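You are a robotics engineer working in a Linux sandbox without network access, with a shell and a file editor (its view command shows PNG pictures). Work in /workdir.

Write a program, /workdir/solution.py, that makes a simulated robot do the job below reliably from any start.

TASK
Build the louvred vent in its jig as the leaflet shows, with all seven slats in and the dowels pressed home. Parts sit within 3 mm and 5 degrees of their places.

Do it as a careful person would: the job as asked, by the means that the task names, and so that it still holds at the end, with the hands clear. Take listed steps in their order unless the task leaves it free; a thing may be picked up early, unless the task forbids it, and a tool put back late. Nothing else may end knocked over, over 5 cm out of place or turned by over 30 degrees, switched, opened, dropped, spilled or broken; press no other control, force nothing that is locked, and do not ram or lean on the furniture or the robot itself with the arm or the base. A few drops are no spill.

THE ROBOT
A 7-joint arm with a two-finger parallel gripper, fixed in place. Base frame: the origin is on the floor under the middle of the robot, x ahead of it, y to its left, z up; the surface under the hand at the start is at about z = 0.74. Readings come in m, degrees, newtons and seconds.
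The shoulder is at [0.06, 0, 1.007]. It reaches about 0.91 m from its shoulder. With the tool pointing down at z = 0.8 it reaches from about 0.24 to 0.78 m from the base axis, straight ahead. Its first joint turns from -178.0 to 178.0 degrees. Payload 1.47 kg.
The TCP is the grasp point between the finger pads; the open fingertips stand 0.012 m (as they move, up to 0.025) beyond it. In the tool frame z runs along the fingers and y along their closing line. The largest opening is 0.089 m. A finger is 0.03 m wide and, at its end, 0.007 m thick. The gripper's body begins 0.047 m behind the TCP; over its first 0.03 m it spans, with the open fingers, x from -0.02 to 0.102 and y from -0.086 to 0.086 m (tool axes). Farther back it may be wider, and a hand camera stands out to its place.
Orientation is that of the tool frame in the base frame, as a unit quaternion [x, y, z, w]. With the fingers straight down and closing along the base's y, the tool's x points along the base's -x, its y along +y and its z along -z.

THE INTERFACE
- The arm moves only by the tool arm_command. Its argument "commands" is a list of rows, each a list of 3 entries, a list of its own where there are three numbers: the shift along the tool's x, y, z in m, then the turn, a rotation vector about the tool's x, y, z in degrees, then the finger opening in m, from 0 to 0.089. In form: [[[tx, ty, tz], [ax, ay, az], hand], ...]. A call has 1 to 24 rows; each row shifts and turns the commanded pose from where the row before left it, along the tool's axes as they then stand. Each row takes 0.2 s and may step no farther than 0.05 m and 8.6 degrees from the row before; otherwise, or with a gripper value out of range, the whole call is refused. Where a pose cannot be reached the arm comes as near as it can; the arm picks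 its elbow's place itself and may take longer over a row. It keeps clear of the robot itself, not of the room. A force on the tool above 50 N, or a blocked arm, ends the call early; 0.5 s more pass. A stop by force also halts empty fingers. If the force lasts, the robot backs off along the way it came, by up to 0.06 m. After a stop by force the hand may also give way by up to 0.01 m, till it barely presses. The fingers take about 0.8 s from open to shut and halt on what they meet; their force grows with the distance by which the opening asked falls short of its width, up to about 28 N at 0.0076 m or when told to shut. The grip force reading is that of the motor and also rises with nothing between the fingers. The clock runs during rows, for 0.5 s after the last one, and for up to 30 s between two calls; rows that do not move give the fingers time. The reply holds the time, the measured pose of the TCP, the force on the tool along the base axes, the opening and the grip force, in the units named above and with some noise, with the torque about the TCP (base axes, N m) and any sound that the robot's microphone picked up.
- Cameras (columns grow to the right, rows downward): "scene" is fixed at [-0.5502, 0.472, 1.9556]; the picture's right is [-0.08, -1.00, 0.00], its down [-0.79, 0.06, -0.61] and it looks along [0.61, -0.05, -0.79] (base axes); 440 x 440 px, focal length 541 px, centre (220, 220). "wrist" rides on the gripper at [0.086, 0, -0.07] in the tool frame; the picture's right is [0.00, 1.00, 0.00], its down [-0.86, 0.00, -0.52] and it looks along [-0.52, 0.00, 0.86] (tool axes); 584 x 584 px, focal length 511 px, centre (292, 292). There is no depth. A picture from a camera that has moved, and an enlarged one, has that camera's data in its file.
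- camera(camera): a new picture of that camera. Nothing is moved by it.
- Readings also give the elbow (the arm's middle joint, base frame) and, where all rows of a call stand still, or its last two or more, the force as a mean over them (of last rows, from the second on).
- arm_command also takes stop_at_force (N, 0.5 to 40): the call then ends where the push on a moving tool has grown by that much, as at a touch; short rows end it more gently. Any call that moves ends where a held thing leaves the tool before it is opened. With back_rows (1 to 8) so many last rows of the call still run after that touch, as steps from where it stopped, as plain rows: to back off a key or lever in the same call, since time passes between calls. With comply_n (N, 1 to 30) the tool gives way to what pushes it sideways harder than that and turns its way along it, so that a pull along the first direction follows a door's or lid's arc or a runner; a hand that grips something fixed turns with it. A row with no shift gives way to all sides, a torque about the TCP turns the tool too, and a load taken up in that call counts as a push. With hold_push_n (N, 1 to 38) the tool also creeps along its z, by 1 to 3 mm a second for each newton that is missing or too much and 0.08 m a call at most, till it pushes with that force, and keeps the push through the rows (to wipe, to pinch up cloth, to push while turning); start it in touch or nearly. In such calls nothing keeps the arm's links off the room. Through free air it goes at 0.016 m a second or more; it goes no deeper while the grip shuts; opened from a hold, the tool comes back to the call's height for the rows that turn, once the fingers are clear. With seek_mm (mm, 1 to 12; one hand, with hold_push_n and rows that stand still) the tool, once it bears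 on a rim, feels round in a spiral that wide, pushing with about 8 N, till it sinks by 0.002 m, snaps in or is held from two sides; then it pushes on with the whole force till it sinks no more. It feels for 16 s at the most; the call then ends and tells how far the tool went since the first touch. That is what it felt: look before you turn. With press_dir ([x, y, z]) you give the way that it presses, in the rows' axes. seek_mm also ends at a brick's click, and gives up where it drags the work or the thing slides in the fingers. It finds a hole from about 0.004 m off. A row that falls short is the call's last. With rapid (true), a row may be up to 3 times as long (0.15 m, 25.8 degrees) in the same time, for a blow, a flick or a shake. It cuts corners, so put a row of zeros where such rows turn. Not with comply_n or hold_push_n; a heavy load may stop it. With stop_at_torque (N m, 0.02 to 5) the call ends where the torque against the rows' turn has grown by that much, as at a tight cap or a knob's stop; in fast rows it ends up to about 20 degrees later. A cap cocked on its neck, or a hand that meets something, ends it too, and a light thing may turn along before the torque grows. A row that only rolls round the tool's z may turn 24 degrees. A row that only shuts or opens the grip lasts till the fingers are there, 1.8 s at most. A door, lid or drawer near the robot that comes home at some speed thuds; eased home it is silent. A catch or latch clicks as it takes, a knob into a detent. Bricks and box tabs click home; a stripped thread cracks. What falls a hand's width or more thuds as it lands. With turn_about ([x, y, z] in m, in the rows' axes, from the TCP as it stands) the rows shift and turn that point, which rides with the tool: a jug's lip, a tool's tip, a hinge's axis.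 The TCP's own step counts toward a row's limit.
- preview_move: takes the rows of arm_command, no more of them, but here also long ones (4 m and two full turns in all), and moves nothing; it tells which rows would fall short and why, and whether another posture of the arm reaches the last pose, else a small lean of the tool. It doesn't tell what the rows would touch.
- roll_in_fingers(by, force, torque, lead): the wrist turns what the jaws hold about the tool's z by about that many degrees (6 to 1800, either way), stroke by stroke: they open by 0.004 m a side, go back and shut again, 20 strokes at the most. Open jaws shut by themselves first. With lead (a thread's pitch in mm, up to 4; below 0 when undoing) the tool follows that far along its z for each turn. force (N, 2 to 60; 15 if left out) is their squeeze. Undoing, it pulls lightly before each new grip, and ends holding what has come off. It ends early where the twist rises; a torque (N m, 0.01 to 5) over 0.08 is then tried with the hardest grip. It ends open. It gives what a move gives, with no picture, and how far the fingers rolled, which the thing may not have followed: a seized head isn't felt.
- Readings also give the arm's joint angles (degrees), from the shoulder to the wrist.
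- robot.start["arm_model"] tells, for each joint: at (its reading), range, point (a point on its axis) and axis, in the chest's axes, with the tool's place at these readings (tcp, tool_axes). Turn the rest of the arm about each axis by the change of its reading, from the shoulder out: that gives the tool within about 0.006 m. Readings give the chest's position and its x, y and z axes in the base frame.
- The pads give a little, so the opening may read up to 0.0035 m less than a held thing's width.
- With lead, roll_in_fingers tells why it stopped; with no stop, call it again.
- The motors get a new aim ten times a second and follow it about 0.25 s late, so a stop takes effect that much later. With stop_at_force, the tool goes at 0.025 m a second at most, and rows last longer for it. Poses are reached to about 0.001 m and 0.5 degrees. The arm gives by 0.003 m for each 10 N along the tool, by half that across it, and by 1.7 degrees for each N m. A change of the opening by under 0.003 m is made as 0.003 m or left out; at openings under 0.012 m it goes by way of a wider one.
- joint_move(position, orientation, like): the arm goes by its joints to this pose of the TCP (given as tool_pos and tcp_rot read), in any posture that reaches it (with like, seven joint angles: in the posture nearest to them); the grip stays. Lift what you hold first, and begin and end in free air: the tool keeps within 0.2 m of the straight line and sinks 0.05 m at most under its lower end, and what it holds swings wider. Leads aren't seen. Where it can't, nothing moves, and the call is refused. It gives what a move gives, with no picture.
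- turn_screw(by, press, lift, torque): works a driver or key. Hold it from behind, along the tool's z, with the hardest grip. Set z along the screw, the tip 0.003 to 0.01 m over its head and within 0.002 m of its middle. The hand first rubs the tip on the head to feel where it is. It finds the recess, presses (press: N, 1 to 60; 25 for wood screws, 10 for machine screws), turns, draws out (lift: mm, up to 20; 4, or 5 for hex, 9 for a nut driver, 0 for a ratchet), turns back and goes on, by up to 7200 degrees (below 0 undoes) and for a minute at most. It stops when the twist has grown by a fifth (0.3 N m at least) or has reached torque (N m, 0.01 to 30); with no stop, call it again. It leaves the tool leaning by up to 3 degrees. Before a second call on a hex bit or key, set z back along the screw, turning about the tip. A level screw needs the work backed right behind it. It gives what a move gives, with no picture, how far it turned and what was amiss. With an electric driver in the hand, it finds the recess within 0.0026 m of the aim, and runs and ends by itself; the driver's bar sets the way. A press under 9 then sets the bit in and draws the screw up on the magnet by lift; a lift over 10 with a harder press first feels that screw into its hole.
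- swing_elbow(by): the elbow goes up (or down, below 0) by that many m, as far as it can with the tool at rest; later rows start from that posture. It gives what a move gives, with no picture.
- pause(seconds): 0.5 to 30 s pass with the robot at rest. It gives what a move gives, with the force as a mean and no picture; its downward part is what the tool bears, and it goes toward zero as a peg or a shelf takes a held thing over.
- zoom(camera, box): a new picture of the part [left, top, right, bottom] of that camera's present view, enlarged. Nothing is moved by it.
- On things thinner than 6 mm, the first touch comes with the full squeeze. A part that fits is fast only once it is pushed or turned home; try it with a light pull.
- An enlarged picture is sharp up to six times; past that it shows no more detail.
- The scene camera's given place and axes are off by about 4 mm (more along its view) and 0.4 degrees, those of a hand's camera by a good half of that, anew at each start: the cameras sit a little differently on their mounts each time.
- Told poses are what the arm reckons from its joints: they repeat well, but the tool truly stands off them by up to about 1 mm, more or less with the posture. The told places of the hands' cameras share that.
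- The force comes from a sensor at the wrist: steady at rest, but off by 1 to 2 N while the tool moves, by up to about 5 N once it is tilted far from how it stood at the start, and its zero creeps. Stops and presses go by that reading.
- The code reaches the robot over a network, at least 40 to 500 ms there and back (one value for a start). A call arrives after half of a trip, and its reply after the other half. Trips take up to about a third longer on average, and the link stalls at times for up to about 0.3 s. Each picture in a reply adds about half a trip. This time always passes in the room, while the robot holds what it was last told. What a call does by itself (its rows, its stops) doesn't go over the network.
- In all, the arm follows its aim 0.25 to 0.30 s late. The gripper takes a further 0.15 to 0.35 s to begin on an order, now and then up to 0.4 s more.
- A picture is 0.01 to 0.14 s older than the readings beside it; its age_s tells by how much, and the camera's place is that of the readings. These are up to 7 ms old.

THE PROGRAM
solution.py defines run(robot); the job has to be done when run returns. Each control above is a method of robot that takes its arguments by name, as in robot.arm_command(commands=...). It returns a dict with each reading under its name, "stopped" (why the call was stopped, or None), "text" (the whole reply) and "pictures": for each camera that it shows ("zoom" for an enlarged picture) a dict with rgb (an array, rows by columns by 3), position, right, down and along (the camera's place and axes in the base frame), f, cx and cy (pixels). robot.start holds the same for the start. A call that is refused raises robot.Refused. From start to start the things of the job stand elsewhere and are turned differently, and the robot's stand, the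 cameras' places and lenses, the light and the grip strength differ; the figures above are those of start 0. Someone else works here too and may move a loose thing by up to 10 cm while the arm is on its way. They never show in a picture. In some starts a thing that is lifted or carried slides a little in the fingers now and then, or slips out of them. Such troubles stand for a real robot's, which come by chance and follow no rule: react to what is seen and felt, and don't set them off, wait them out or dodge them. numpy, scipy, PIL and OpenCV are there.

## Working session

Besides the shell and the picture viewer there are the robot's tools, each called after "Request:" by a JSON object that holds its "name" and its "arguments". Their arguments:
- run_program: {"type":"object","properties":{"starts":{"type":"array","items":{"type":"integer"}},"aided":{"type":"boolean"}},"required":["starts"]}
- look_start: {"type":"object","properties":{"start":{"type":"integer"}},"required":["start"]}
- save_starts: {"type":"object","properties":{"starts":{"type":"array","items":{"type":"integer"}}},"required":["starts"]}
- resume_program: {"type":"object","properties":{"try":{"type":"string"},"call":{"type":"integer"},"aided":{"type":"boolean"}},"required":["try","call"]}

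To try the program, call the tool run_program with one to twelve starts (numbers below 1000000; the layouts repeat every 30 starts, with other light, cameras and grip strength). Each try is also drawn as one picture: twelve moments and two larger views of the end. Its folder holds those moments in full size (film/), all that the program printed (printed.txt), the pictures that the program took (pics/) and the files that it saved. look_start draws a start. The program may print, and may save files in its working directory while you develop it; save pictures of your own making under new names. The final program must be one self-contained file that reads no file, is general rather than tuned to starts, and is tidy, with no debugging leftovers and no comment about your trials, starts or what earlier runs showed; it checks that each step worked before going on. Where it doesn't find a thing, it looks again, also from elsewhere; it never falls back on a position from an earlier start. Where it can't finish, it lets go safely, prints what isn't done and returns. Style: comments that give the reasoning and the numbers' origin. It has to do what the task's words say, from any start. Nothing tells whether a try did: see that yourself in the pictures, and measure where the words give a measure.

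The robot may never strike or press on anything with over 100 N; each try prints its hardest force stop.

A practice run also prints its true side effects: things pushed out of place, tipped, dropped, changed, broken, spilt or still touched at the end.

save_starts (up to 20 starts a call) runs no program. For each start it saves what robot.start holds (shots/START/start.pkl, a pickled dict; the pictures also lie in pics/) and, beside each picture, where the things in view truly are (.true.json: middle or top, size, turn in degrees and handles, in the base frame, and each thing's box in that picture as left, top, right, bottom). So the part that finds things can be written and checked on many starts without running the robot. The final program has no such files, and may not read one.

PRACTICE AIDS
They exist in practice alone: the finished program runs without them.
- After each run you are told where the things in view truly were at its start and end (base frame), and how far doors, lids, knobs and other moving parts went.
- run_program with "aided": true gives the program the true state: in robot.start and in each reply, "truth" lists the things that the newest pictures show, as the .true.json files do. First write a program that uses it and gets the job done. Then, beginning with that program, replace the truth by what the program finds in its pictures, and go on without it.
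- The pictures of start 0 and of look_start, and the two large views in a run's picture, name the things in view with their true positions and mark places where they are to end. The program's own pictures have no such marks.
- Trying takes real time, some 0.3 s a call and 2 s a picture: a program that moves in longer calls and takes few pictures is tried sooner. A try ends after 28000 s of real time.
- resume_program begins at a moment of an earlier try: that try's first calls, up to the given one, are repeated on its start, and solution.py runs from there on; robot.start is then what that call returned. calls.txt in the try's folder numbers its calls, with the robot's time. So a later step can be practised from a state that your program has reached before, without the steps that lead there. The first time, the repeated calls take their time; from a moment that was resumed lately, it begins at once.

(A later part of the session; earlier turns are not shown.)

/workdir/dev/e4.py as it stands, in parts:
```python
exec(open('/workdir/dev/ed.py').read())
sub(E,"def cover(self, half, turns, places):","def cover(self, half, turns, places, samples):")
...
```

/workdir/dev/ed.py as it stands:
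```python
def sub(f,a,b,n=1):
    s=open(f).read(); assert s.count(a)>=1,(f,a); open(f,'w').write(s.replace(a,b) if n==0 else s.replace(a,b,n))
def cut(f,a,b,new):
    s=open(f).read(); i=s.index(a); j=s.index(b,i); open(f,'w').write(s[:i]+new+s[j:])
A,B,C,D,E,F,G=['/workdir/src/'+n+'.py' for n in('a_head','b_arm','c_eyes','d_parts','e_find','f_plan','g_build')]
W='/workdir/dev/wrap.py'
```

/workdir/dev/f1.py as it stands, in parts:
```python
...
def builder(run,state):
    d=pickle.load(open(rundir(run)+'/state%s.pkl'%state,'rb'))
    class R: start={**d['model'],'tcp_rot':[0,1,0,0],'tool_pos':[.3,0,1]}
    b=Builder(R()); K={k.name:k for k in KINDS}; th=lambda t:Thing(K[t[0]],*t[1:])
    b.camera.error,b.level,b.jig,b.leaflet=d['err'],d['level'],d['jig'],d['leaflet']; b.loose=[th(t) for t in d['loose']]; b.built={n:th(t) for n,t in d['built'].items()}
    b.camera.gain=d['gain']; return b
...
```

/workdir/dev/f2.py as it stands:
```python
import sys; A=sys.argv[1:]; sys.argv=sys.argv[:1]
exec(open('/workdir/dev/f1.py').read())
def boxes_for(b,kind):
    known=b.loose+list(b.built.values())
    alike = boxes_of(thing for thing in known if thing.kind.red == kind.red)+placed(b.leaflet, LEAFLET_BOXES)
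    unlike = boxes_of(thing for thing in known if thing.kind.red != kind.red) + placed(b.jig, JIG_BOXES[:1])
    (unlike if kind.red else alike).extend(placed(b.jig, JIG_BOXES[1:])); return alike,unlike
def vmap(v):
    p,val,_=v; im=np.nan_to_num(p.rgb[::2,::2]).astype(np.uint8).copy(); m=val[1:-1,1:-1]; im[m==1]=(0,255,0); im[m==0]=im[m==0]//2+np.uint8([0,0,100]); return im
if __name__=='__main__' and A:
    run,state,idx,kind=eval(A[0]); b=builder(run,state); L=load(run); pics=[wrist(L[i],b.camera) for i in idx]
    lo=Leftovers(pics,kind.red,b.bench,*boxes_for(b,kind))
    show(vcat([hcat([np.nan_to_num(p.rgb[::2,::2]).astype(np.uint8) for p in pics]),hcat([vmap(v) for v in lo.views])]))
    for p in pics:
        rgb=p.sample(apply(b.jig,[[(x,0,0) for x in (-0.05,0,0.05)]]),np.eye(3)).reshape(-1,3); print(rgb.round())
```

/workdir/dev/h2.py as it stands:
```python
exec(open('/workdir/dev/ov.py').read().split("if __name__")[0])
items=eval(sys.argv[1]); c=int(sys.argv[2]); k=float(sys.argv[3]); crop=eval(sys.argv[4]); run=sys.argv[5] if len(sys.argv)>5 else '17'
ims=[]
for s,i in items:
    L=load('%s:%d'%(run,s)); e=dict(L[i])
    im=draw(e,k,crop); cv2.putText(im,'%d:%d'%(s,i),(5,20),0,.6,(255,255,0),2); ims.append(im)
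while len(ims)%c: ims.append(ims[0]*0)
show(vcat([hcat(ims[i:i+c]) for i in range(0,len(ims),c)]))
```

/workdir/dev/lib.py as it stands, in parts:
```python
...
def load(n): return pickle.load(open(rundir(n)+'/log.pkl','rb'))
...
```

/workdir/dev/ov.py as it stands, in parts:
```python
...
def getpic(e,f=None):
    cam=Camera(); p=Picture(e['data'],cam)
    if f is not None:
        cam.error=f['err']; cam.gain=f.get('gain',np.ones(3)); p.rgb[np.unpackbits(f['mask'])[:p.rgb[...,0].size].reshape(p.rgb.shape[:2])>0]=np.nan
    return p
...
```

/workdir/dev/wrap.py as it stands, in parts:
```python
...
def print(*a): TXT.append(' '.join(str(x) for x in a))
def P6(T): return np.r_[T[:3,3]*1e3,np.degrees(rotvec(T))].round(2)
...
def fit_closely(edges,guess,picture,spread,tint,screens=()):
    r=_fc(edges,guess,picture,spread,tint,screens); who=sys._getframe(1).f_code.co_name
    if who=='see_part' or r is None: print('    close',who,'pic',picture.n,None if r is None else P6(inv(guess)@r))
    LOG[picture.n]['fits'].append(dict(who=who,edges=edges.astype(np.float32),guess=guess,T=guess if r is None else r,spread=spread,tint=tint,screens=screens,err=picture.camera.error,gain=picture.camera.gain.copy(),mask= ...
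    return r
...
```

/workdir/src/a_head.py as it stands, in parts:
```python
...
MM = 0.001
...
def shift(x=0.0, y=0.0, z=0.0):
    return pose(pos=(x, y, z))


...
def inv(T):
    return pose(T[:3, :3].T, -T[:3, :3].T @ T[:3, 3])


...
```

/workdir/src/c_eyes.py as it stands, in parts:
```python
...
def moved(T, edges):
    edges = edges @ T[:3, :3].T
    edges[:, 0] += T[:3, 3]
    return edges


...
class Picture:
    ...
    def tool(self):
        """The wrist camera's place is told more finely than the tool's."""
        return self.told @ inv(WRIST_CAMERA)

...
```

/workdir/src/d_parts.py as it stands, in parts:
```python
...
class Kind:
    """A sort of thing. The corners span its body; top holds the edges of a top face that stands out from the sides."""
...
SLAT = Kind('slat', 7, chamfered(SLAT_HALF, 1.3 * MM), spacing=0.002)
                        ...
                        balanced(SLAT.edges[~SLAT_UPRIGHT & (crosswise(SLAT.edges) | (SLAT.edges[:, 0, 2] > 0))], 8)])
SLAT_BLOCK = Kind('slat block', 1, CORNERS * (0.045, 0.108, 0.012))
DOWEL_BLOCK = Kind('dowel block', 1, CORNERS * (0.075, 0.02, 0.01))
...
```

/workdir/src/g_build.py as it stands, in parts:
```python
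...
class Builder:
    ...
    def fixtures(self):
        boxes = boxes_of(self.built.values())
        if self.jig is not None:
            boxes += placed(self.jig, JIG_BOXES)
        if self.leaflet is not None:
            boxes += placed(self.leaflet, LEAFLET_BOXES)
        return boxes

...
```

```bash
cd /workdir && python dev/h2.py '[(15,60),(15,61),(15,62),(15,50),(15,51),(15,52)]' 3 1.6 '(142,60,442,460)' 30
```

```text
(no output)
```

View /workdir/pics/v.png

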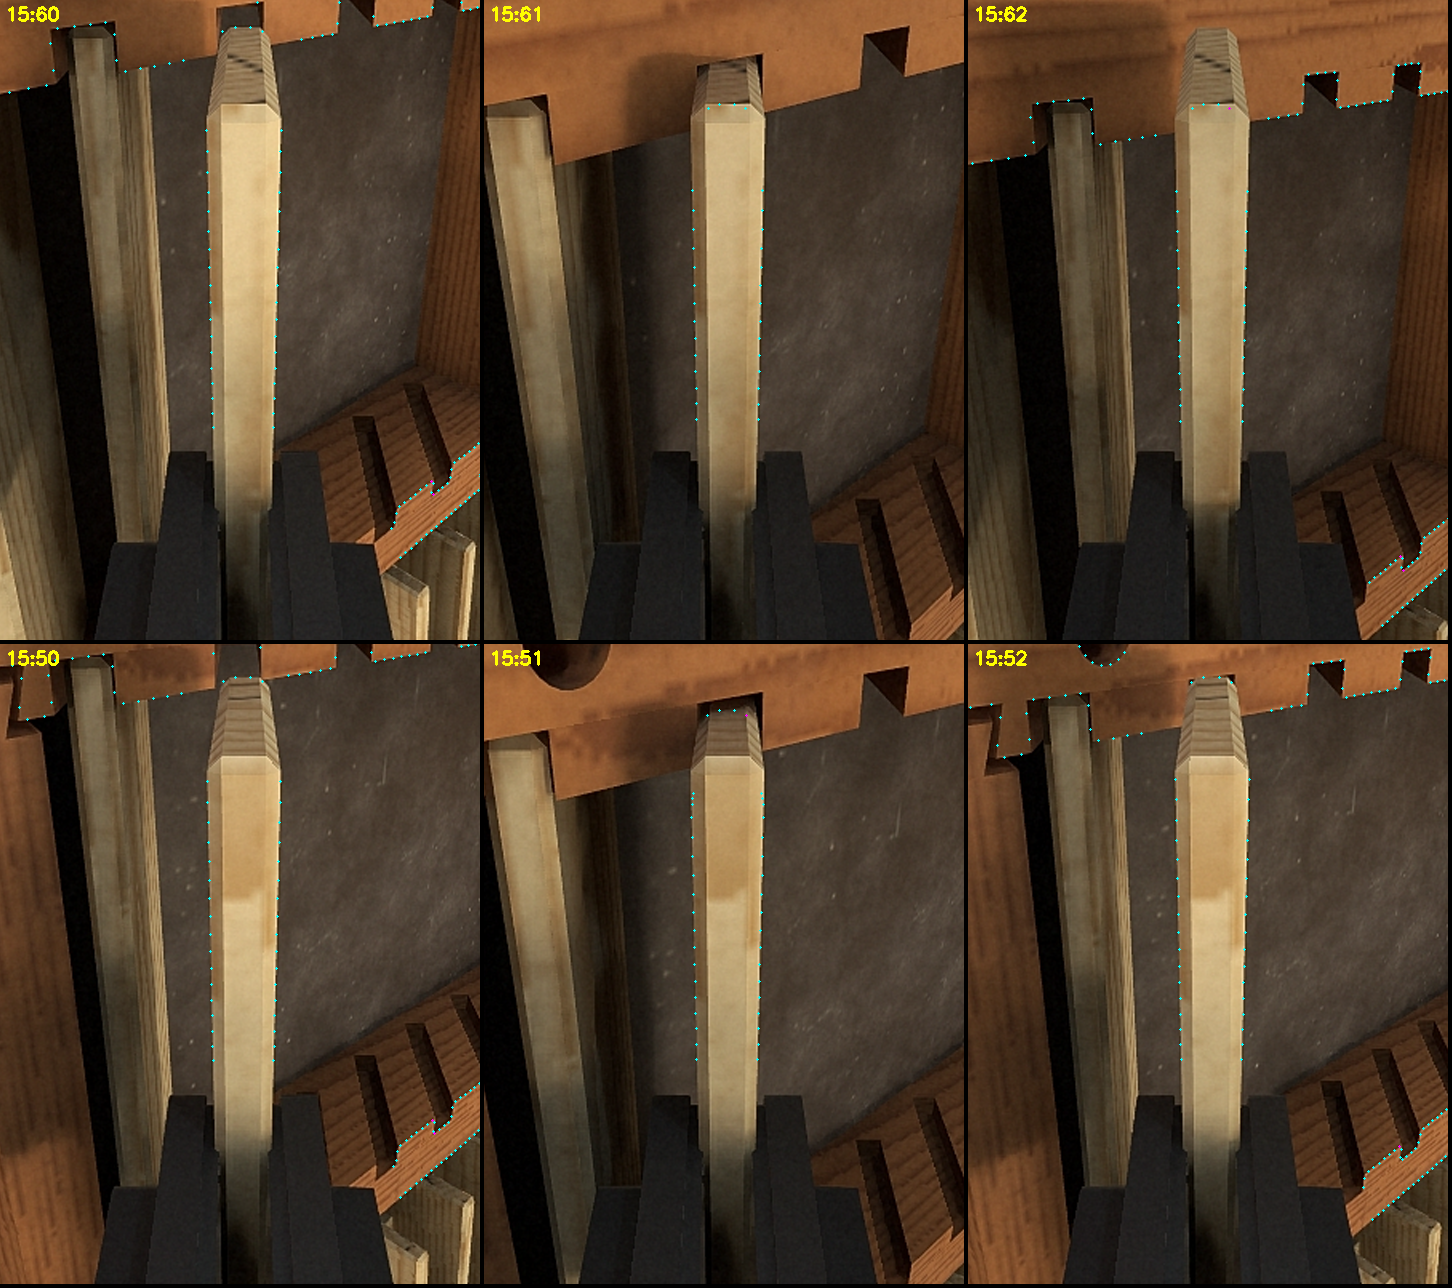

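```bash
cd /workdir && python dev/h2.py '[(15,63),(15,66),(15,69),(15,70)]' 4 1.2 '(142,60,442,584)' 30; sed -n 358,482p runs/030_start15/log.txt | grep -E "picked|hold pic|seat error|entered|Trouble" | cut -c1-120
```

```text
  picked slat grip [-12.    -0.    36.68   0.   180.     0.  ] cost 0.0 w 0.0067
    hold pic 81 True [ 0.04  0.11 -0.16 -0.03]
    close see_hold pic 82 None
    hold pic 82 True [ 6.39  0.    4.36 -5.53]
    seat error 35.1 7.7 5.5
  entered False aim (0, 0) drift [ 0.82  0.52  0.42 -0.06]
    hold pic 83 True [ 0.02 -0.    0.22  0.12]
    hold pic 84 True [0.85 0.03 0.94 0.02]
    seat error 51.5 1.6 0.8
  entered False aim (0, 0) drift [ 0.53  0.42  0.49 -0.05]
    hold pic 85 True [ 0.04 -0.09  0.12  0.08]
    hold pic 86 True [0.86 0.07 0.99 0.02]
    seat error 51.1 2.3 1.0
  entered False aim (1.5, 0) drift [ 0.6   0.41  0.68 -0.05]
    hold pic 87 True [ 0.03 -0.09  0.12  0.09]
    hold pic 88 True [ 0.76  0.09  0.78 -0.  ]
    seat error 51.0 1.9 1.0
  entered False aim (-1.5, 0) drift [ 0.79  0.45  0.59 -0.05]
    hold pic 89 True [ 0.02 -0.1   0.06  0.07]
    hold pic 90 True [ 1.62  0.07  1.81 -0.37]
    seat error 51.9 1.2 0.8
  entered False aim (0, 1.4) drift [ 0.76  0.43  0.59 -0.05]
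    hold pic 91 True [-0.17 -0.08  0.54 -0.16]
    hold pic 92 True [-0.11  0.1   0.42 -0.13]
    seat error 51.0 2.9 0.6
  entered False aim (0, -1.4) drift [ 0.71  0.44  0.65 -0.07]
    hold pic 93 True [-0.12 -0.07  0.16 -0.19]
    hold pic 94 True [ 0.22  0.04  0.51 -0.16]
    seat error 51.4 4.5 0.9
  entered False aim (3, 0) drift [ 0.89  0.44  0.56 -0.08]
    hold pic 95 True [-0.08 -0.09  0.05 -0.12]
    hold pic 96 True [ 0.32  0.11  0.51 -0.16]
    seat error 50.7 3.4 0.7
  entered False aim (-3, 0) drift [ 0.63  0.51  0.77 -0.08]
Trouble: the slat 4 does not go in.
```

View /workdir/pics/v.png

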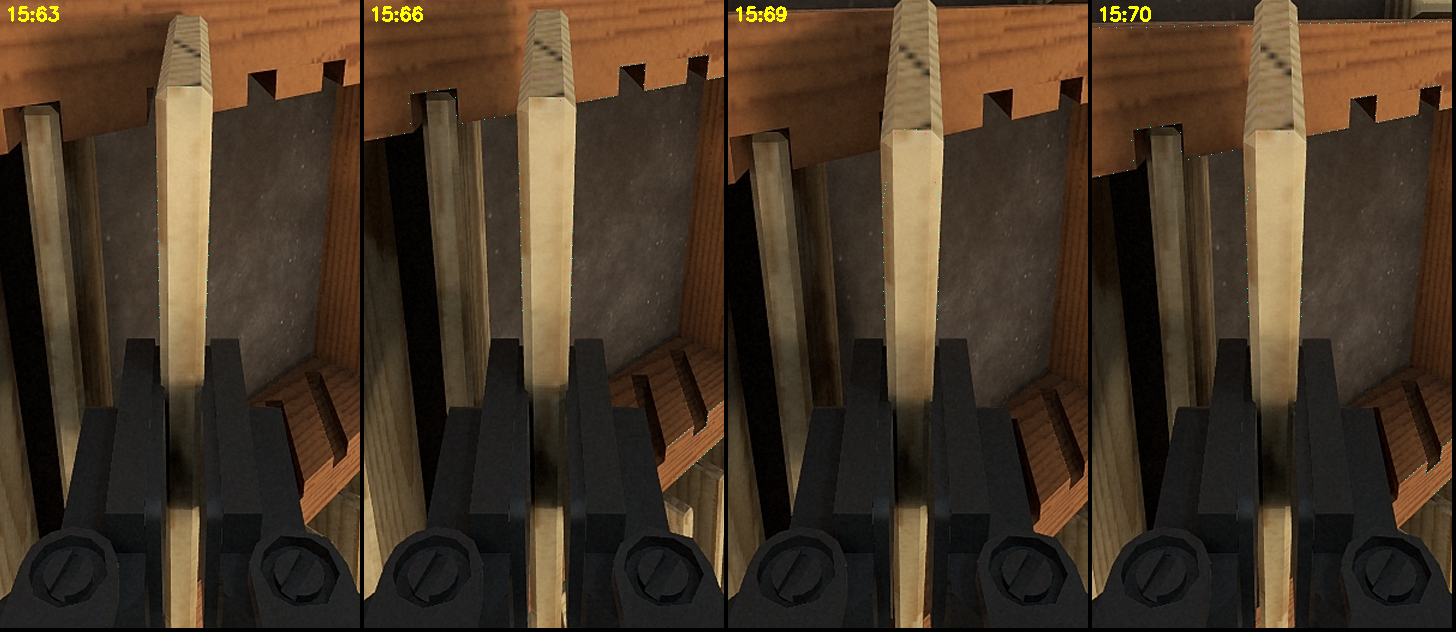

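```bash
cd /workdir && cat > /tmp/e2.py <<'EOF'
exec(open('/workdir/dev/ed.py').read())
sub(D,'''SLAT_BLOCK = Kind(''','''# The crease between its lit top and its darker end grain shows even where it is not on the outline.
SLAT_CREASE = (SLAT.close[:, 3, 2] > 0.7) & (np.abs(SLAT.close[:, 4, 0]) > 0.99)
SLAT.close[SLAT_CREASE, 4] = -SLAT.close[SLAT_CREASE, 3]
SLAT_BLOCK = Kind(''')
EOF
python /tmp/e2.py; sed -n 1,40p dev/ov.py; cat dev/sets.py | head -30
cat > /tmp/c5.py <<'EOF'
import sys; A=sys.argv[1:]; sys.argv=sys.argv[:1]
exec(open('/workdir/dev/f2.py').read())
exec(open('/workdir/dev/ov.py').read().split('if __name__')[0].split('read())')[1])
for run in A:
    L=load(run); 
    try: b=builder(run,4)
    except Exception as e: print(run,'no state'); continue
    screens=b.fixtures(); hp=None; out=''
    for n,e in enumerate(L):
        fs=[f for f in e['fits'] if f['who'] in('see_hold','see_part') and f['tint'] is not None and len(f['tint'])==3]
        if not fs: continue
        f=fs[0]; p=getpic(e,fs[-1])
        if f['who']=='see_part':
            T=fit_closely(SLAT.close,f['guess'],p,f['spread'],SLAT.tint,f['screens']); hp=None
            out+='\n  part %d %s'%(n,None if T is None else P6(inv(f['T'])@T)[[0,1,5]]); continue
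        pv=-(f['edges'][:,0].max(0)+f['edges'][:,0].min(0))/2
        if hp is None: hp=h0=inv(p.tool)@f['guess']
        r=None
        for k,(a,d,s) in enumerate([(3,4,2),(4,6,6)]):
            r=fit_closely(moved(shift(*-pv),SLAT.close),p.tool@hp,p,[a*MM,.5*MM,d*MM,.2,s,.2],SLAT.tint,screens)
            if r is not None: break
        if r is not None: hp=inv(p.tool)@r
        out+=' |%d%s %s'%(n,'!'*k,'None' if r is None else '%.1f %.1f %.1f'%tuple(P6(inv(h0)@hp)[[0,2,4]]))
    print(run,out)
EOF
OMP_NUM_THREADS=1 python /tmp/c5.py 30:15 30:11 30:3 30:30 | cut -c1-260
```

```text
# ov.py run 'pic list' cols [k] [crop]
exec(open('/workdir/dev/lib.py').read())
def getpic(e,f=None):
    cam=Camera(); p=Picture(e['data'],cam)
    if f is not None:
        cam.error=f['err']; cam.gain=f.get('gain',np.ones(3)); p.rgb[np.unpackbits(f['mask'])[:p.rgb[...,0].size].reshape(p.rgb.shape[:2])>0]=np.nan
    return p
def draw(e,k=1,crop=None):
    im=cv2.resize(e['data']['rgb'],None,fx=k,fy=k,interpolation=cv2.INTER_CUBIC)
    last={}
    for f in e['fits']: last[(f['who'],tuple(np.round(f['guess'][:3,3],2)))]=f
    for f in last.values():
        p=getpic(e,f); pt,ac,px,dr=p.profiles(moved(f['T'],f['edges'].astype(float)),np.linspace(-.001,.001,11),f['tint'],f['screens'])
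        for (u,v),d in zip((p.pixels(pt)+.5)*k-.5,dr): cv2.circle(im,(int(round(u)),int(round(v))),0 if k<1.4 else 1,(0,255,255) if d[3:8].max()>16 else (255,0,255),-1)
    if crop: im=im[int(crop[1]*k):int(crop[3]*k),int(crop[0]*k):int(crop[2]*k)]
    return np.ascontiguousarray(im)
if __name__=='__main__' and len(sys.argv)>3:
    L=load(sys.argv[1]); idx=eval(sys.argv[2]); c=int(sys.argv[3]); k=float(sys.argv[4]) if len(sys.argv)>4 else 1; crop=eval(sys.argv[5]) if len(sys.argv)>5 else None
    ims=[draw(L[i],k,crop) for i in idx]; show(vcat([hcat(ims[i:i+c]) for i in range(0,len(ims),c)]))
exec(open('/workdir/dev/lib.py').read())
import os
SETS={0:'15:0',3:'15:3',**{k:'16:%d'%k for k in (1,4,5,6,7,8,9,10,11,13,15,19)}}
def truth(i):
    out=[]
    for f in glob.glob(f'/workdir/shots/{i%30}/pics/*.true.json'):
        for t in json.load(open(f))['things']:
            if not any(np.linalg.norm(np.array(t['centre'])-o[1])<.003 for o in out): out.append((t['name'],np.array(t['centre']),t['yaw']))
    return out
def wrist(e,cam):
    p=Picture(e['data'],cam); p.cover(placed(p.tool,finger_boxes(OPEN)),1.5*MM); return p
def getset(k):
    L=load(SETS[k]); cal=[i for i,e in enumerate(L) if any(f['who']=='calibrate' for f in e['fits'])]
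    f=[f for f in L[cal[0]]['fits'] if f['who']=='calibrate'][-1]; cam=Camera(); cam.error=f['err']
    stops=apply(f['T'],[[(x,y,0.0135) for y in np.linspace(-0.06,0.06,25)] for x in (-0.159,0.159)])
    cam.gain*=JIG_WOOD/np.nanmedian(np.vstack([wrist(L[i],cam).sample(stops,np.eye(3)).reshape(-1,3) for i in cal]),0)
    return L,cam,f['T'],[e for e in L[1:cal[0]]][-8:],[L[i] for i in cal]
```

```bash
cd /workdir && sed -i 's/^import sys; A=/import sys; RUNS=/; s/for run in A:/for run in RUNS:/' /tmp/c5.py; OMP_NUM_THREADS=1 python /tmp/c5.py 30:15 30:11 30:3 30:30 | cut -c1-260
```

```text
30:15 
  part 45 [ 0.01 -0.    0.  ] |46 0.5 0.1 -0.3 |47 0.5 -0.0 -0.3
  part 49 [ 0.72 -0.    0.  ] |50 0.7 0.4 -0.2 |51 0.7 0.4 -0.2 |52 0.7 0.4 -0.3 |53 0.7 0.4 -0.3
  part 55 [ 0.83 -0.   -0.01] |56 0.9 -0.1 -0.3 |57 0.9 -0.1 -0.2
  part 59 [ 0.01 -0.   -0.  ] |60 -0.3 -0.0 -0.1 |61 -0.3 -0.0 -0.1 |62 -0.3 0.0 -0.1 |63 -0.1 1.0 1.5 |64 -0.1 0.5 1.8 |65 -0.9 1.8 2.4 |66 -0.0 1.1 4.2 |67 0.1 2.1 6.1 |68 0.0 0.8 6.9 |69 -0.2 0.2 7.1 |70 0.6 2.2 9.4
  part 80 [-0.01 -0.   -0.  ] |81 -0.0 -0.1 -0.1 |82 0.0 -0.1 -0.1 |83 -0.0 -0.1 -0.1 |84 0.1 0.1 1.1 |85 0.1 -0.0 1.3 |86 0.1 0.3 2.5 |87 0.2 0.3 2.4 |88 0.2 0.3 3.5 |89 0.2 0.3 3.6 |90 0.3 1.2 5.5 |91 -0.1 -0.1 7.2 |92 0.4 0.5 5.8 |93 0.4 0.7 5.7 |94 0.4 0.8
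  part 105 [0. 0. 0.] |106 -0.2 0.0 0.0 |107 -0.2 0.1 0.0
  part 109 [0. 0. 0.] |110 -0.2 -0.3 0.0 |111 -0.2 -0.3 0.0
  part 113 [0. 0. 0.] |114 -0.1 0.1 -0.0 |115 -0.1 0.1 -0.0
  part 117 [0. 0. 0.] |118 -0.0 0.1 0.0 |119 -0.0 0.2 -0.0
30:11 
  part 45 [ 0. -0.  0.] |46 0.0 -0.8 1.5 |47 0.5 -2.1 1.3
  part 49 [ 0.02 -0.    0.  ] |50 0.3 -0.1 -0.2 |51 0.3 -0.0 -0.1 |52 0.2 0.1 -0.2 |53 0.2 -0.0 -0.2
  part 55 [ 0.03 -0.   -0.  ] |56 -0.2 -0.1 -0.2 |57 -0.2 -0.1 -0.2 |58 -0.1 0.1 -0.5 |59 -0.1 0.1 -0.5 |60 -0.2 0.2 -0.5 |61 0.2 -0.8 -0.6
  part 63 [-0.  0. -0.] |64 -1.2 -1.6 0.2 |65 0.7 -2.0 0.3 |66 0.8 -2.2 0.4 |67 0.1 4.8 0.7 |68! -2.3 4.9 8.4
  part 82 None
  part 83 [-0.  0. -0.] |84 -0.2 0.0 0.2 |85 -0.2 0.1 0.2 |86 -0.2 0.2 0.1 |87 -0.1 0.2 0.1 |88 -0.1 0.2 0.1 |89 -0.6 7.1 -0.2 |90 3.6 5.2 -1.6 |91! -1.0 5.4 -13.0
  part 106 [0. 0. 0.]
  part 107 [-0.04  0.   -0.  ] |108 -0.7 0.0 -0.2 |109! -0.6 0.6 1.5 |110 -0.6 0.6 1.5 |111 -1.3 1.9 2.0 |112 -1.3 2.1 2.3 |113 -1.8 3.6 2.7 |114 -1.6 3.6 3.4 |115 -2.8 5.1 4.1 |116 -1.7 5.0 4.6 |117 -2.4 4.0 5.0 |118 -2.1 5.1 5.9 |119 -2.3 6.1 6.5 |120 -2.1 7
  part 132 None
  part 142 None
  part 175 [ 0.02 -0.    0.  ] |176 0.4 -1.2 1.2 |177 -1.4 -1.2 1.0
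  part 190 None
  part 224 [0. 0. 0.]
  part 233 None
  part 242 None
30:3 
  part 28 [0. 0. 0.] |29 -0.9 -1.9 0.4 |30 -0.5 -3.0 0.5
  part 32 [0. 0. 0.] |33 -0.0 -0.1 -0.0 |34 -0.4 0.4 -0.2
  part 36 [0. 0. 0.] |37 -0.4 0.0 0.0 |38 -0.3 -0.0 0.0
  part 40 [0. 0. 0.] |41 0.3 -0.1 0.1 |42 0.4 -0.3 0.1
  part 44 [0. 0. 0.] |45 -0.1 -0.1 0.0 |46 -0.1 -0.1 -0.0
  part 48 [0. 0. 0.] |49 0.9 0.2 -0.1 |50 0.9 -0.0 -0.2
  part 52 [0. 0. 0.] |53 0.2 -0.2 0.1 |54 0.1 -0.1 0.1
30:30 
  part 40 [0. 0. 0.] |41 -0.1 -0.3 0.1 |42 -1.1 1.2 -0.2
  part 44 [0. 0. 0.] |45 -0.6 0.5 -0.1 |46 -0.8 0.7 -0.1
  part 48 [0. 0. 0.] |49 -0.1 0.6 -0.1 |50 -0.2 0.8 -0.2
  part 52 [0. 0. 0.] |53 -0.1 0.5 -0.1 |54 -0.3 0.7 -0.2
  part 56 [0. 0. 0.] |57 -0.4 0.6 -0.1 |58 -0.5 0.9 -0.2
  part 60 [0. 0. 0.] |61 -0.4 0.6 -0.1 |62 -0.5 0.8 -0.2
  part 64 [0. 0. 0.] |65 -0.2 0.2 -0.0 |66 -0.5 0.6 -0.1
```

```bash
cd /workdir && grep -n "^STEP" runs/030_start11/log.txt | sed -n 5,12p; awk '/^STEP 6/,0' runs/030_start11/log.txt | grep -vE "look_into|STOCK|see_frame|stopped in row|  at \[" | cut -c1-130 | head -120
```

```text
176:STEP 4 slat 1 call 167 t 375.2 real 519
198:STEP 5 slat 2 call 186 t 415.5 real 582
232:STEP 6 slat 3 call 213 t 470.9 real 718
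281:STEP 7 slat 4 call 260 t 550.7 real 917
340:STEP 7 slat 4 call 340 t 690.1 real 1192
444:STEP 7 slat 4 call 458 t 937.0 real 1575
573:STEP 7 slat 4 call 658 t 1231.8 real 2019
589:STEP 7 slat 4 call 683 t 1276.5 real 2067
STEP 6 slat 3 call 213 t 470.9 real 718
    close see_part pic 55 [-1.37 -0.07  0.    0.    0.    0.1 ]
    call 218 t 480.6 F [0.4, 0.0, -0.1] M [0.01, 0.06, -0.01] w 0.0164 
    call 220 t 484.1 F [0.2, 0.4, -0.4] M [-0.05, 0.04, -0.01] w 0.0068 
  picked slat grip [-12.    -0.    36.68   0.   180.     0.  ] cost 0.0 w 0.0068
    hold pic 56 True [-0.01 -0.38 -0.17  0.03]
    call 224 t 494.4 F [0.1, 0.2, -0.3] M [0.0, 0.01, -0.02] w 0.0068 
    call 225 t 499.8 F [1.4, -0.1, 2.6] M [-0.03, -0.09, 0.02] w 0.0072 
    call 226 t 500.6 F [1.6, 0.1, 2.2] M [-0.04, -0.11, 0.01] w 0.0072 
    call 227 t 503.0 F [1.2, 0.1, 0.4] M [0.0, 0.0, 0.04] w 0.0068 
    close see_hold pic 57 None
    hold pic 57 True [ 3.09 -0.05  2.03 -2.56]
    seat error 30.7 4.0 2.6
  entered False aim (0, 0) drift [ 0.42  0.67  0.35 -0.05]
    call 229 t 506.0 F [0.4, -0.1, -0.5] M [0.03, 0.03, 0.0] w 0.0068 
  backed out True
    hold pic 58 True [-3.96  0.01 -0.77  1.08]
    call 234 t 510.4 F [0.2, -0.2, -0.7] M [0.04, -0.01, 0.01] w 0.0068 
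    call 235 t 511.2 F [0.2, -0.2, -0.6] M [0.04, 0.0, 0.02] w 0.0068 
    call 236 t 511.9 F [0.0, -0.3, -0.8] M [0.05, -0.03, 0.03] w 0.0068 
    call 237 t 517.3 F [2.1, 0.4, 2.5] M [-0.03, -0.13, 0.03] w 0.0068 
    call 238 t 518.1 F [2.1, 0.3, 2.4] M [-0.02, -0.13, 0.04] w 0.0068 
    call 239 t 520.5 F [1.1, 0.2, 3.1] M [-0.01, -0.08, 0.04] w 0.0068 
    hold pic 59 True [ 3.61 -0.02  0.69 -0.96]
    seat error 28.8 4.4 1.3
  entered False aim (0, 0) drift [ 0.41  0.89  0.55 -0.06]
    call 241 t 523.4 F [0.1, -0.4, -0.5] M [0.07, 0.02, 0.03] w 0.0068 
  backed out True
    hold pic 60 True [-3.6   0.01 -0.64  1.01]
    call 246 t 527.7 F [0.1, -0.7, -0.5] M [0.09, 0.01, 0.06] w 0.0068 
    call 247 t 528.5 F [0.1, -0.6, -0.6] M [0.08, -0.01, 0.06] w 0.0068 
    call 248 t 529.3 F [0.1, -0.6, -0.6] M [0.09, 0.0, 0.06] w 0.0068 
    call 249 t 534.7 F [1.3, -2.8, 3.2] M [0.05, -0.13, -0.05] w 0.0072 
    call 250 t 535.5 F [1.5, -2.6, 3.1] M [0.04, -0.12, -0.06] w 0.0072 
    call 251 t 537.9 F [0.7, -1.8, 2.5] M [0.02, -0.08, -0.05] w 0.0068 
    hold pic 61 True [ 3.44  0.02 -0.25 -1.06]
    seat error 28.3 3.7 1.2
  entered True aim (1.5, 0) drift [ 0.16  0.9   0.59 -0.07]
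  frame [('left jamb', array([-0.5, 82.4, 23. ,  0.1])), ('right jamb', array([ -0.4, -82.5,  23. ,   0.1]))]
    fit see_seated pic 62 d [ 0.    0.    0.36 -0.   -0.01  0.  ] share 1.00 n 70
  checked, left 0.4
STEP 7 slat 4 call 260 t 550.7 real 917
    close see_part pic 63 [-1.36  0.12  0.    0.    0.    0.26]
    call 266 t 561.1 F [0.0, -0.2, -0.2] M [0.04, 0.01, -0.02] w 0.0172 
    call 268 t 564.3 F [-0.1, 0.1, -0.9] M [-0.01, -0.02, -0.01] w 0.0068 
  picked slat grip [-12.    -0.    36.68   0.   180.     0.  ] cost 0.0 w 0.0068
    hold pic 64 True [-1.33 -0.36 -1.56  0.12]
    call 276 t 578.0 F [-0.1, -0.4, -0.7] M [0.07, -0.05, 0.04] w 0.0068 
    call 277 t 578.8 F [0.0, -0.3, -0.7] M [0.06, -0.04, 0.03] w 0.0068 
    call 278 t 579.5 F [-0.1, -0.4, -0.7] M [0.06, -0.05, 0.03] w 0.0068 
    call 279 t 580.3 F [-0.2, -0.4, -0.7] M [0.06, -0.05, 0.03] w 0.0068 
    call 280 t 585.7 F [1.0, 1.2, 4.1] M [0.04, -0.21, 0.03] w 0.0072 
    call 281 t 586.5 F [1.1, 1.4, 4.0] M [0.02, -0.21, 0.02] w 0.0072 
    call 282 t 588.9 F [1.3, 1.5, 3.0] M [0.0, -0.19, 0.0] w 0.0072 
    hold pic 65 True [ 4.04 -0.26  5.49 -1.2 ]
    seat error 33.6 4.1 1.5
  entered False aim (0, 0) drift [-0.    0.82  0.06 -0.08]
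    call 284 t 591.7 F [0.3, -1.0, 0.5] M [-0.02, -0.11, 0.08] w 0.0072 
  backed out True
    hold pic 66 True [ 0.61 -0.17  4.94 -0.5 ]
    call 290 t 596.9 F [-2.2, -0.7, 3.9] M [0.35, -0.15, 0.06] w 0.0072 
    call 291 t 597.8 F [-2.0, -0.3, 3.7] M [0.34, -0.16, 0.04] w 0.0072 
    call 292 t 603.1 F [-2.0, -5.1, 8.1] M [0.4, -0.26, -0.08] w 0.0072 
    call 293 t 603.9 F [-1.8, -4.9, 8.0] M [0.41, -0.26, -0.08] w 0.0072 
    call 294 t 605.5 F [-1.7, -5.9, 6.4] M [0.36, -0.2, -0.05] w 0.0072 
    hold pic 67 True [-0.46  0.42  7.33  0.34]
    seat error 46.1 2.5 0.9
  entered False aim (0, 0) drift [ 0.03  0.52  0.14 -0.06]
    call 296 t 607.6 F [-0.3, 0.0, -1.1] M [0.02, -0.06, -0.02] w 0.0068 
  backed out True
    hold pic 68 True [-0.83 -0.07  0.73  0.46]
Trouble: the slat 4 has slid too far in the fingers.
  recover call 301 w 0.0068 [436.2 274.4 838.9  91. ]
    call 309 t 624.1 F [0.4, -0.3, -0.3] M [0.04, -0.01, 0.01] w 0.0128 
TAKE stock pic 70 ['slat']
    leftovers 8 pics cover 2.21 (array([552. , 167.4, 806.7, -11.7]), array([0.16, 0.98, 0.12]))
    leftovers 12 pics cover 14.18 (array([554.4, 167.8, 799.1, 169.9]), array([-0.  ,  1.  ,  0.02]))
    fit find_fallen pic 70 d [-0.3   1.78  0.26 -0.81 -0.13  0.38] share 0.92 n 2027
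    fit find_fallen pic 70 d [-0.    0.01  0.01 -0.03 -0.    0.01] share 0.92 n 2020
FALLEN slat [(array([554.7, 168. , 800.9, 169.8]), array([0.01, 1.  , 0.04]))]
STEP 7 slat 4 call 340 t 690.1 real 1192
  stage axis 2 onward False 264
    close see_part pic 82 [ 0.06  0.75  0.57 -0.2   0.01 -0.01]
    call 344 t 704.4 F [0.1, 0.8, -0.4] M [-0.09, 0.1, 0.04] w 0.06 
    call 346 t 708.3 F [0.4, 0.7, -0.9] M [-0.07, 0.15, 0.03] w 0.05 
  picked slat grip [-5.36 19.07 -0.   84.92 35.18 35.18] cost 1.5 w 0.05
  set down [467.1  55.9 824.4  79.1]
  stage axis 0 open True 224
    call 366 t 752.7 F [0.2, -0.5, -0.4] M [0.07, 0.15, -0.08] w 0.0423 
    call 368 t 756.1 F [0.0, 0.0, -0.8] M [0.06, 0.13, -0.12] w 0.0072 
  picked slat grip [ -3.68  -0.    41.87   0.   150.     0.  ] cost 1.0 w 0.0072
  set down [ 525.2   45.   772.9 -100.9]
  stage axis 2 onward True 264
    close see_part pic 83 [0.69 0.6  0.   0.   0.   0.27]
    call 382 t 788.6 F [0.0, 0.0, 0.4] M [0.0, -0.01, -0.01] w 0.0172 
    call 384 t 792.0 F [0.0, 0.0, -0.6] M [-0.01, 0.01, -0.01] w 0.0068 
  picked slat grip [ 12.     0.    36.68 180.     0.     0.  ] cost 0.0 w 0.0068
    hold pic 84 True [-0.32  0.38 -0.04  0.02]
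    call 388 t 802.3 F [-0.3, -0.1, -0.1] M [0.03, -0.01, 0.01] w 0.0068 
    call 389 t 807.7 F [0.6, 0.2, 1.2] M [-0.01, -0.11, 0.05] w 0.0068 
    call 390 t 808.4 F [1.0, 0.1, 1.2] M [0.01, -0.09, 0.06] w 0.0068 
    call 391 t 810.8 F [-0.3, 0.1, 0.5] M [0.03, 0.02, 0.03] w 0.0068 
    hold pic 85 True [-3.62  0.03  1.24  1.34]
    seat error 30.4 4.0 1.4
  entered False aim (0, 0) drift [-0.75  0.53 -0.06 -0.06]
    call 393 t 813.8 F [0.1, -0.5, -0.2] M [0.07, 0.04, 0.04] w 0.0068 
  backed out True
    hold pic 86 True [ 3.06 -0.21 -6.22 -0.88]
    call 396 t 816.5 F [-0.4, -0.3, 0.2] M [0.04, 0.02, 0.02] w 0.0068 
    call 397 t 821.9 F [1.7, -0.5, 1.1] M [0.06, -0.12, 0.08] w 0.0068 
    call 398 t 822.7 F [2.0, -0.7, 1.1] M [0.06, -0.12, 0.06] w 0.0068 
    call 399 t 825.1 F [0.4, -0.9, 0.8] M [0.1, 0.03, 0.07] w 0.0068 
    close see_hold pic 87 None
    hold pic 87 True [-2.15 -0.01  0.76  2.49]
    seat error 29.7 2.4 2.5
  entered False aim (0, 0) drift [-0.57  0.52 -0.22 -0.1 ]
    call 401 t 828.2 F [0.0, -0.8, -0.1] M [0.1, 0.03, 0.06] w 0.0068 
  backed out True
    hold pic 88 True [ 3.26  0.   -0.59 -0.89]
    call 404 t 831.0 F [-0.2, -0.7, 0.0] M [0.09, 0.03, 0.07] w 0.0068 
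```

```bash
cd /workdir && ls runs/030_start11 | head -50 | tr '\n' ' '; sed -n 270,310p runs/030_start11/calls.txt | cut -c1-200; sed -n 281,312p runs/030_start11/log.txt | grep -E " at |TEXT"
```

```text
calls.txt film film.png log.pkl log.txt pics printed.txt solution.py state0.pkl state1.pkl state17.pkl state2.pkl state3.pkl state4.pkl state5.pkl state6.pkl state7.pkl state7_1.pkl state7_2.pkl state7_3.pkl state7_4.pkl state7_5.pkl state7_6.pkl state7_7.pkl state7_8.pkl state7_9.pkl stateS11.pkl stateS125.pkl stateS134.pkl stateS144.pkl stateS179.pkl stateS192.pkl stateS226.pkl stateS235.pkl stateS70.pkl stateS95.pkl 270 565.9 s arm_command
271 571.4 s arm_command
272 574.6 s arm_command
273 575.4 s arm_command
274 576.2 s arm_command
275 576.3 s camera
276 578.0 s arm_command
277 578.8 s arm_command
278 579.5 s arm_command
279 580.3 s arm_command
280 585.7 s arm_command
281 586.5 s arm_command
282 588.9 s arm_command
283 588.9 s camera
284 591.7 s arm_command
285 592.7 s arm_command
286 593.5 s arm_command
287 594.2 s arm_command
288 595.0 s arm_command
289 595.1 s camera
290 596.9 s arm_command
291 597.8 s arm_command
292 603.1 s arm_command
293 603.9 s arm_command
294 605.5 s arm_command
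295 605.5 s camera
296 607.6 s arm_command
297 608.6 s arm_command
298 609.4 s arm_command
299 610.1 s arm_command
300 610.9 s arm_command
301 611.0 s camera
302 611.2 s camera
303 611.3 s camera
304 612.1 s arm_command
305 617.8 s arm_command
306 618.6 s arm_command
307 620.4 s arm_command
308 621.7 s arm_command
309 624.1 s arm_command
310 628.7 s arm_command
    at [ 550.8   27.7  874.6 -101.2] q [  6  10  -2 120   0  49 104] off [0.53 0.04 1.58]
    at [423.8 272.8 853.4  90.2] q [ 27   0  17 146 -94  30  38] off [-0.3  -1.71  1.69]
```

```bash
cd /workdir && grep -c joint_move runs/030_start30/calls.txt; grep joint_move runs/030_start11/calls.txt | head -20 | tr '\n' ';'; echo; sed -n 1,312p runs/030_start11/log.txt | grep -E " at |^STEP" | cut -c1-110 | tail -42
```

```text
40
3 9.2 s joint_move;8 16.8 s joint_move;13 24.5 s joint_move;23 46.2 s joint_move;32 73.7 s joint_move;41 88.2 s joint_move;50 123.3 s joint_move;53 129.6 s joint_move;59 145.9 s joint_move;63 177.6 s joint_move;81 211.4 s joint_move;92 227.8 s joint_move;103 244.2 s joint_move;112 262.2 s joint_move;130 302.4 s joint_move;149 339.8 s joint_move;166 375.2 s joint_move;311 630.0 s joint_move;322 647.1 s joint_move;325 651.4 s joint_move;
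    at [ 704.3 -113.3 1086.1  -10. ] q [-12  12   2  95   0  42   0] off [-0.08  0.05  0.37]
    at [ 704.6  151.7 1086.1   13.2] q [ 3 14 12 93 -4 43  3] off [-0.15 -0.33  0.21]
    at [ 455.9  147.1 1086.1   20.4] q [ 10 -34   9 140   8  43  -6] off [ 0.06 -0.41  0.34]
    at [ 464.7  413.5 1086.1   45.6] q [ 36  -3   9 113   1  39  -1] off [0.04 0.01 0.55]
    at [ 709.4  420.  1086.1   32.9] q [31 42  3 49 -3 58  1] off [-0.78  0.44  0.18]
    at [ 628.4  601.6 1079.6   46.6] q [43 43  6 62 -7 24  4] off [-1.    0.33 -0.48]
    at [ 440.3  636.  1081.2   59.1] q [50 26 11 83 -8 31  5] off [-0.35 -0.16 -0.09]
    at [ 495.5  531.3 1004.    93.9] q [ 45  33   2  70  14  64 -52] off [-0.01 -0.07  0.68]
    at [ 509.   519.5 1004.     3.9] q [ 54  34   0  68 -16  66  55] off [ 0.07 -0.29 -0.35]
    at [500.8 452.8 995.1 -86.1] q [ 54  40 -11  56   3  89 131] off [ 0.23 -0.19 -0.4 ]
    at [ 430.4  514.2  995.1 -176.1] q [  51   40    2   56    3   89 -131] off [ 0.29 -0.09 -0.29]
STEP 0 left jamb call 60 t 145.9 real 209
    at [481.6 433.  847.8  12.1] q [46 33  0 92  0 55 34] off [0.45 0.08 0.24]
    at [ 500.7  342.1  823.  -180. ] q [  12   30   29  106  -19   49 -130] off [ 0.09 -0.6   0.2 ]
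    at [500.8 321.9 972.6  90. ] q [ 33  12   2 103   5  62 -58] off [ 0.4  -0.19 -0.15]
STEP 1 right jamb call 113 t 262.2 real 349
    at [492.1 519.8 847.8   3.9] q [55 49 -7 65  6 66 44] off [-0.16  0.24 -0.36]
    at [500.3 178.1 822.8   0. ] q [ 38  14 -16 127   6  40  18] off [-0.6  0.7  0. ]
    at [500.8 198.3 972.6 -90. ] q [ 33   4  -6 110  -6  68 119] off [-0.07 -0.26 -0.4 ]
STEP 2 near rail call 131 t 302.4 real 405
    at [310.4 139.9 858.6 -97.2] q [ 25 -32  -2 167  14  40 110] off [-0.24  0.24 -0.06]
    at [369.6 248.8 866.7 -89.8] q [ 32  -9   4 147  17  36 112] off [-0.32  0.1   0.68]
    at [500.8 198.3 972.6 -90. ] q [ 24   4   3 110  -6  68 119] off [0.54 0.04 0.47]
STEP 3 far rail call 147 t 334.8 real 458
    at [386.8 -96.5 851.  -92.3] q [-10 -15   1 154 -23  41 100] off [-0.36 -0.01  0.05]
    at [631.7 286.9 859.1 -89.7] q [ 23  48  13  65 -23  78 130] off [-0.1  -0.16 -0.65]
    at [500.8 198.3 972.6 -90. ] q [ 24   5   3 110  -6  68 119] off [ 0.16 -0.06 -0.67]
STEP 4 slat 1 call 167 t 375.2 real 519
    at [ 460.    48.1  874.6 -101. ] q [ 14  -5  -7 139  -1  46 108] off [ 0.21 -0.05  0.08]
    at [330.2 271.6 854.8  90.2] q [ 38 -12  20 158 -80  34  38] off [ 0.02 -0.49 -0.18]
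    at [500.8 198.3 972.6 -90. ] q [ 22   5   5 110  -6  68 120] off [-0.39 -0.06 -0.23]
STEP 5 slat 2 call 186 t 415.5 real 582
    at [ 490.4   41.9  874.6 -101.1] q [ 10   0  -5 133   0  47 106] off [-0.32  0.11  0.78]
    at [361.6 270.8 854.1  90.3] q [ 34  -8  18 154 -86  32  39] off [ 0.69 -0.34  0.39]
    at [500.8 198.3 972.6 -90. ] q [ 19   4   8 111  -7  68 120] off [-0.24  0.14  0.29]
STEP 6 slat 3 call 213 t 470.9 real 718
    at [ 520.    32.   874.6 -101. ] q [  6   5  -2 127   0  48 104] off [ 0.19 -0.12  1.18]
    at [392.1 271.5 854.3  90. ] q [ 27  -4  21 150 -89  30  38] off [-0.32 -0.61  0.46]
    at [500.8 198.3 972.6 -90. ] q [ 19   4   8 111  -7  68 120] off [0.52 0.44 2.58]
STEP 7 slat 4 call 260 t 550.7 real 917
    at [ 550.8   27.7  874.6 -101.2] q [  6  10  -2 120   0  49 104] off [0.53 0.04 1.58]
    at [423.8 272.8 853.4  90.2] q [ 27   0  17 146 -94  30  38] off [-0.3  -1.71  1.69]
```

```bash
cd /workdir && awk '/^STEP 3/,0' runs/030_start2/log.txt | grep -vE "look_into|STOCK" | cut -c1-150 | head -40; python dev/h2.py '[(2,156),(2,157),(2,158),(2,159)]' 4 0.7 'None' 30
```

```text
STEP 3 far rail call 545 t 1208.8 real 1778
    at [ 340.  -165.4  851.3   97.1] q [ -35   -9   -2  147   13   54 -143] off [-0.53 -0.09  0.01]
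    close see_part pic 157 [ 0.81 -0.05  0.    0.    0.   -0.09]
    call 550 t 1221.2 F [-0.1, 0.3, 0.5] M [-0.04, -0.03, 0.01] w 0.0276 
    call 552 t 1225.0 F [-0.1, 0.3, -0.1] M [-0.03, -0.03, -0.01] w 0.018 
  picked end rail grip [ -1.67   0.    23.15 178.46   0.    23.49] cost 0.0 w 0.018
    at [581.6  31.5 859.   89.7] q [ -13   18   13  114   14   50 -101] off [ 3.37  0.48 -1.27]
    grain 0.53 [ -1.59 -45.56  -4.73]
    close see_hold pic 158 None
    hold pic 158 True [ -1.59  -0.   -45.56  -4.73]
    fit see_frame pic 158 d [ 0.2   0.45 -0.24  0.    0.    0.  ] share 0.56 n 37
    call 559 t 1238.8 F [0.0, 0.1, -0.2] M [0.0, -0.03, 0.01] w 0.018 
    call 560 t 1241.2 F [-0.1, 0.3, -0.1] M [-0.01, -0.04, 0.0] w 0.018 
    call 561 t 1245.1 F [-0.4, -1.0, 1.0] M [-0.08, 0.02, 0.04] w 0.018 stopped in row 16: the force on the tool changed by as much as was ask
    call 562 t 1246.5 F [-0.4, -1.0, 0.7] M [-0.04, 0.03, 0.03] w 0.018 
    grain 0.85 [ 1.84  2.2  -2.27]
    close see_hold pic 159 None
    hold pic 159 True [ 1.84 -0.    2.2  -2.27]
    seat error 9.4 0.3 1.7
  entered True aim (0, 0) drift [ 0.45 -0.2  -0.24  0.  ]
    call 570 t 1258.5 F [-0.4, 1.1, 2.7] M [-0.02, 0.02, 0.01] w 0.0 stopped in row 1: the force on the tool passed its limit at 53 N (the 
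    TEXT 570 [-2.8, 19.1, 10.1, 112.9, -5.3, 47.4, -79.6] ]] | stops so far: 1, the hardest at 53 N | stopped in row 1: the force on the tool passed i
Trouble: a pose was not reached.
  recover call 570 w 0.0 [588.3  59.4 851.6  89.8]
    call 574 t 1262.8 F [0.0, 0.3, 0.0] M [-0.02, -0.03, 0.0] w 0.0 
TAKE stock pic 161 ['end rail']
    at [ 413.7 -373.6 1086.4  -46.6] q [-45 -15  -1 126  -1  38   1] off [-0.07  0.48  0.38]
    at [ 657.9 -381.2 1086.4  -32.5] q [-36  24   4  78  -2  47   1] off [-0.09 -0.37  0.48]
    at [ 653.4 -114.2 1086.4  -10.9] q [-23   2  12 107  -1  39   1] off [-0.35  0.11  0.44]
    at [ 404.5 -109.4 1086.4  -17.6] q [-22 -48   3 148   4  48  -3] off [ 0.32 -0.69  0.14]
    at [ 406.3  145.  1086.4   22.7] q [ 22 -44   0 146   0  47   0] off [0.14 0.29 0.15]
    at [ 654.5  149.7 1086.4   14.1] q [ 17   4  -3 106   0  40   0] off [-0.51  0.21  0.46]
    at [ 660.8  417.5 1086.4   34.8] q [30 29  6 70 -4 50  2] off [-0.01  0.    0.06]
    at [ 417.   411.2 1086.4   49. ] q [ 43  -9   6 120   2  38  -1] off [ 0.24 -0.05  0.44]
STEP 3 far rail call 597 t 1303.7 real 1887
Trouble: a pose was not reached.
  recover call 602 w 0.0 [583.1  58.5 847.9  -0.2]
    call 606 t 1323.0 F [-0.1, 0.3, 0.2] M [-0.03, -0.03, 0.0] w 0.0 
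TAKE stock pic 170 ['end rail']
    at [ 379.9  449.1 1086.4   54.5] q [ 51  -8   3 119   1  38  -1] off [-0.21 -0.16 -0.41]
```

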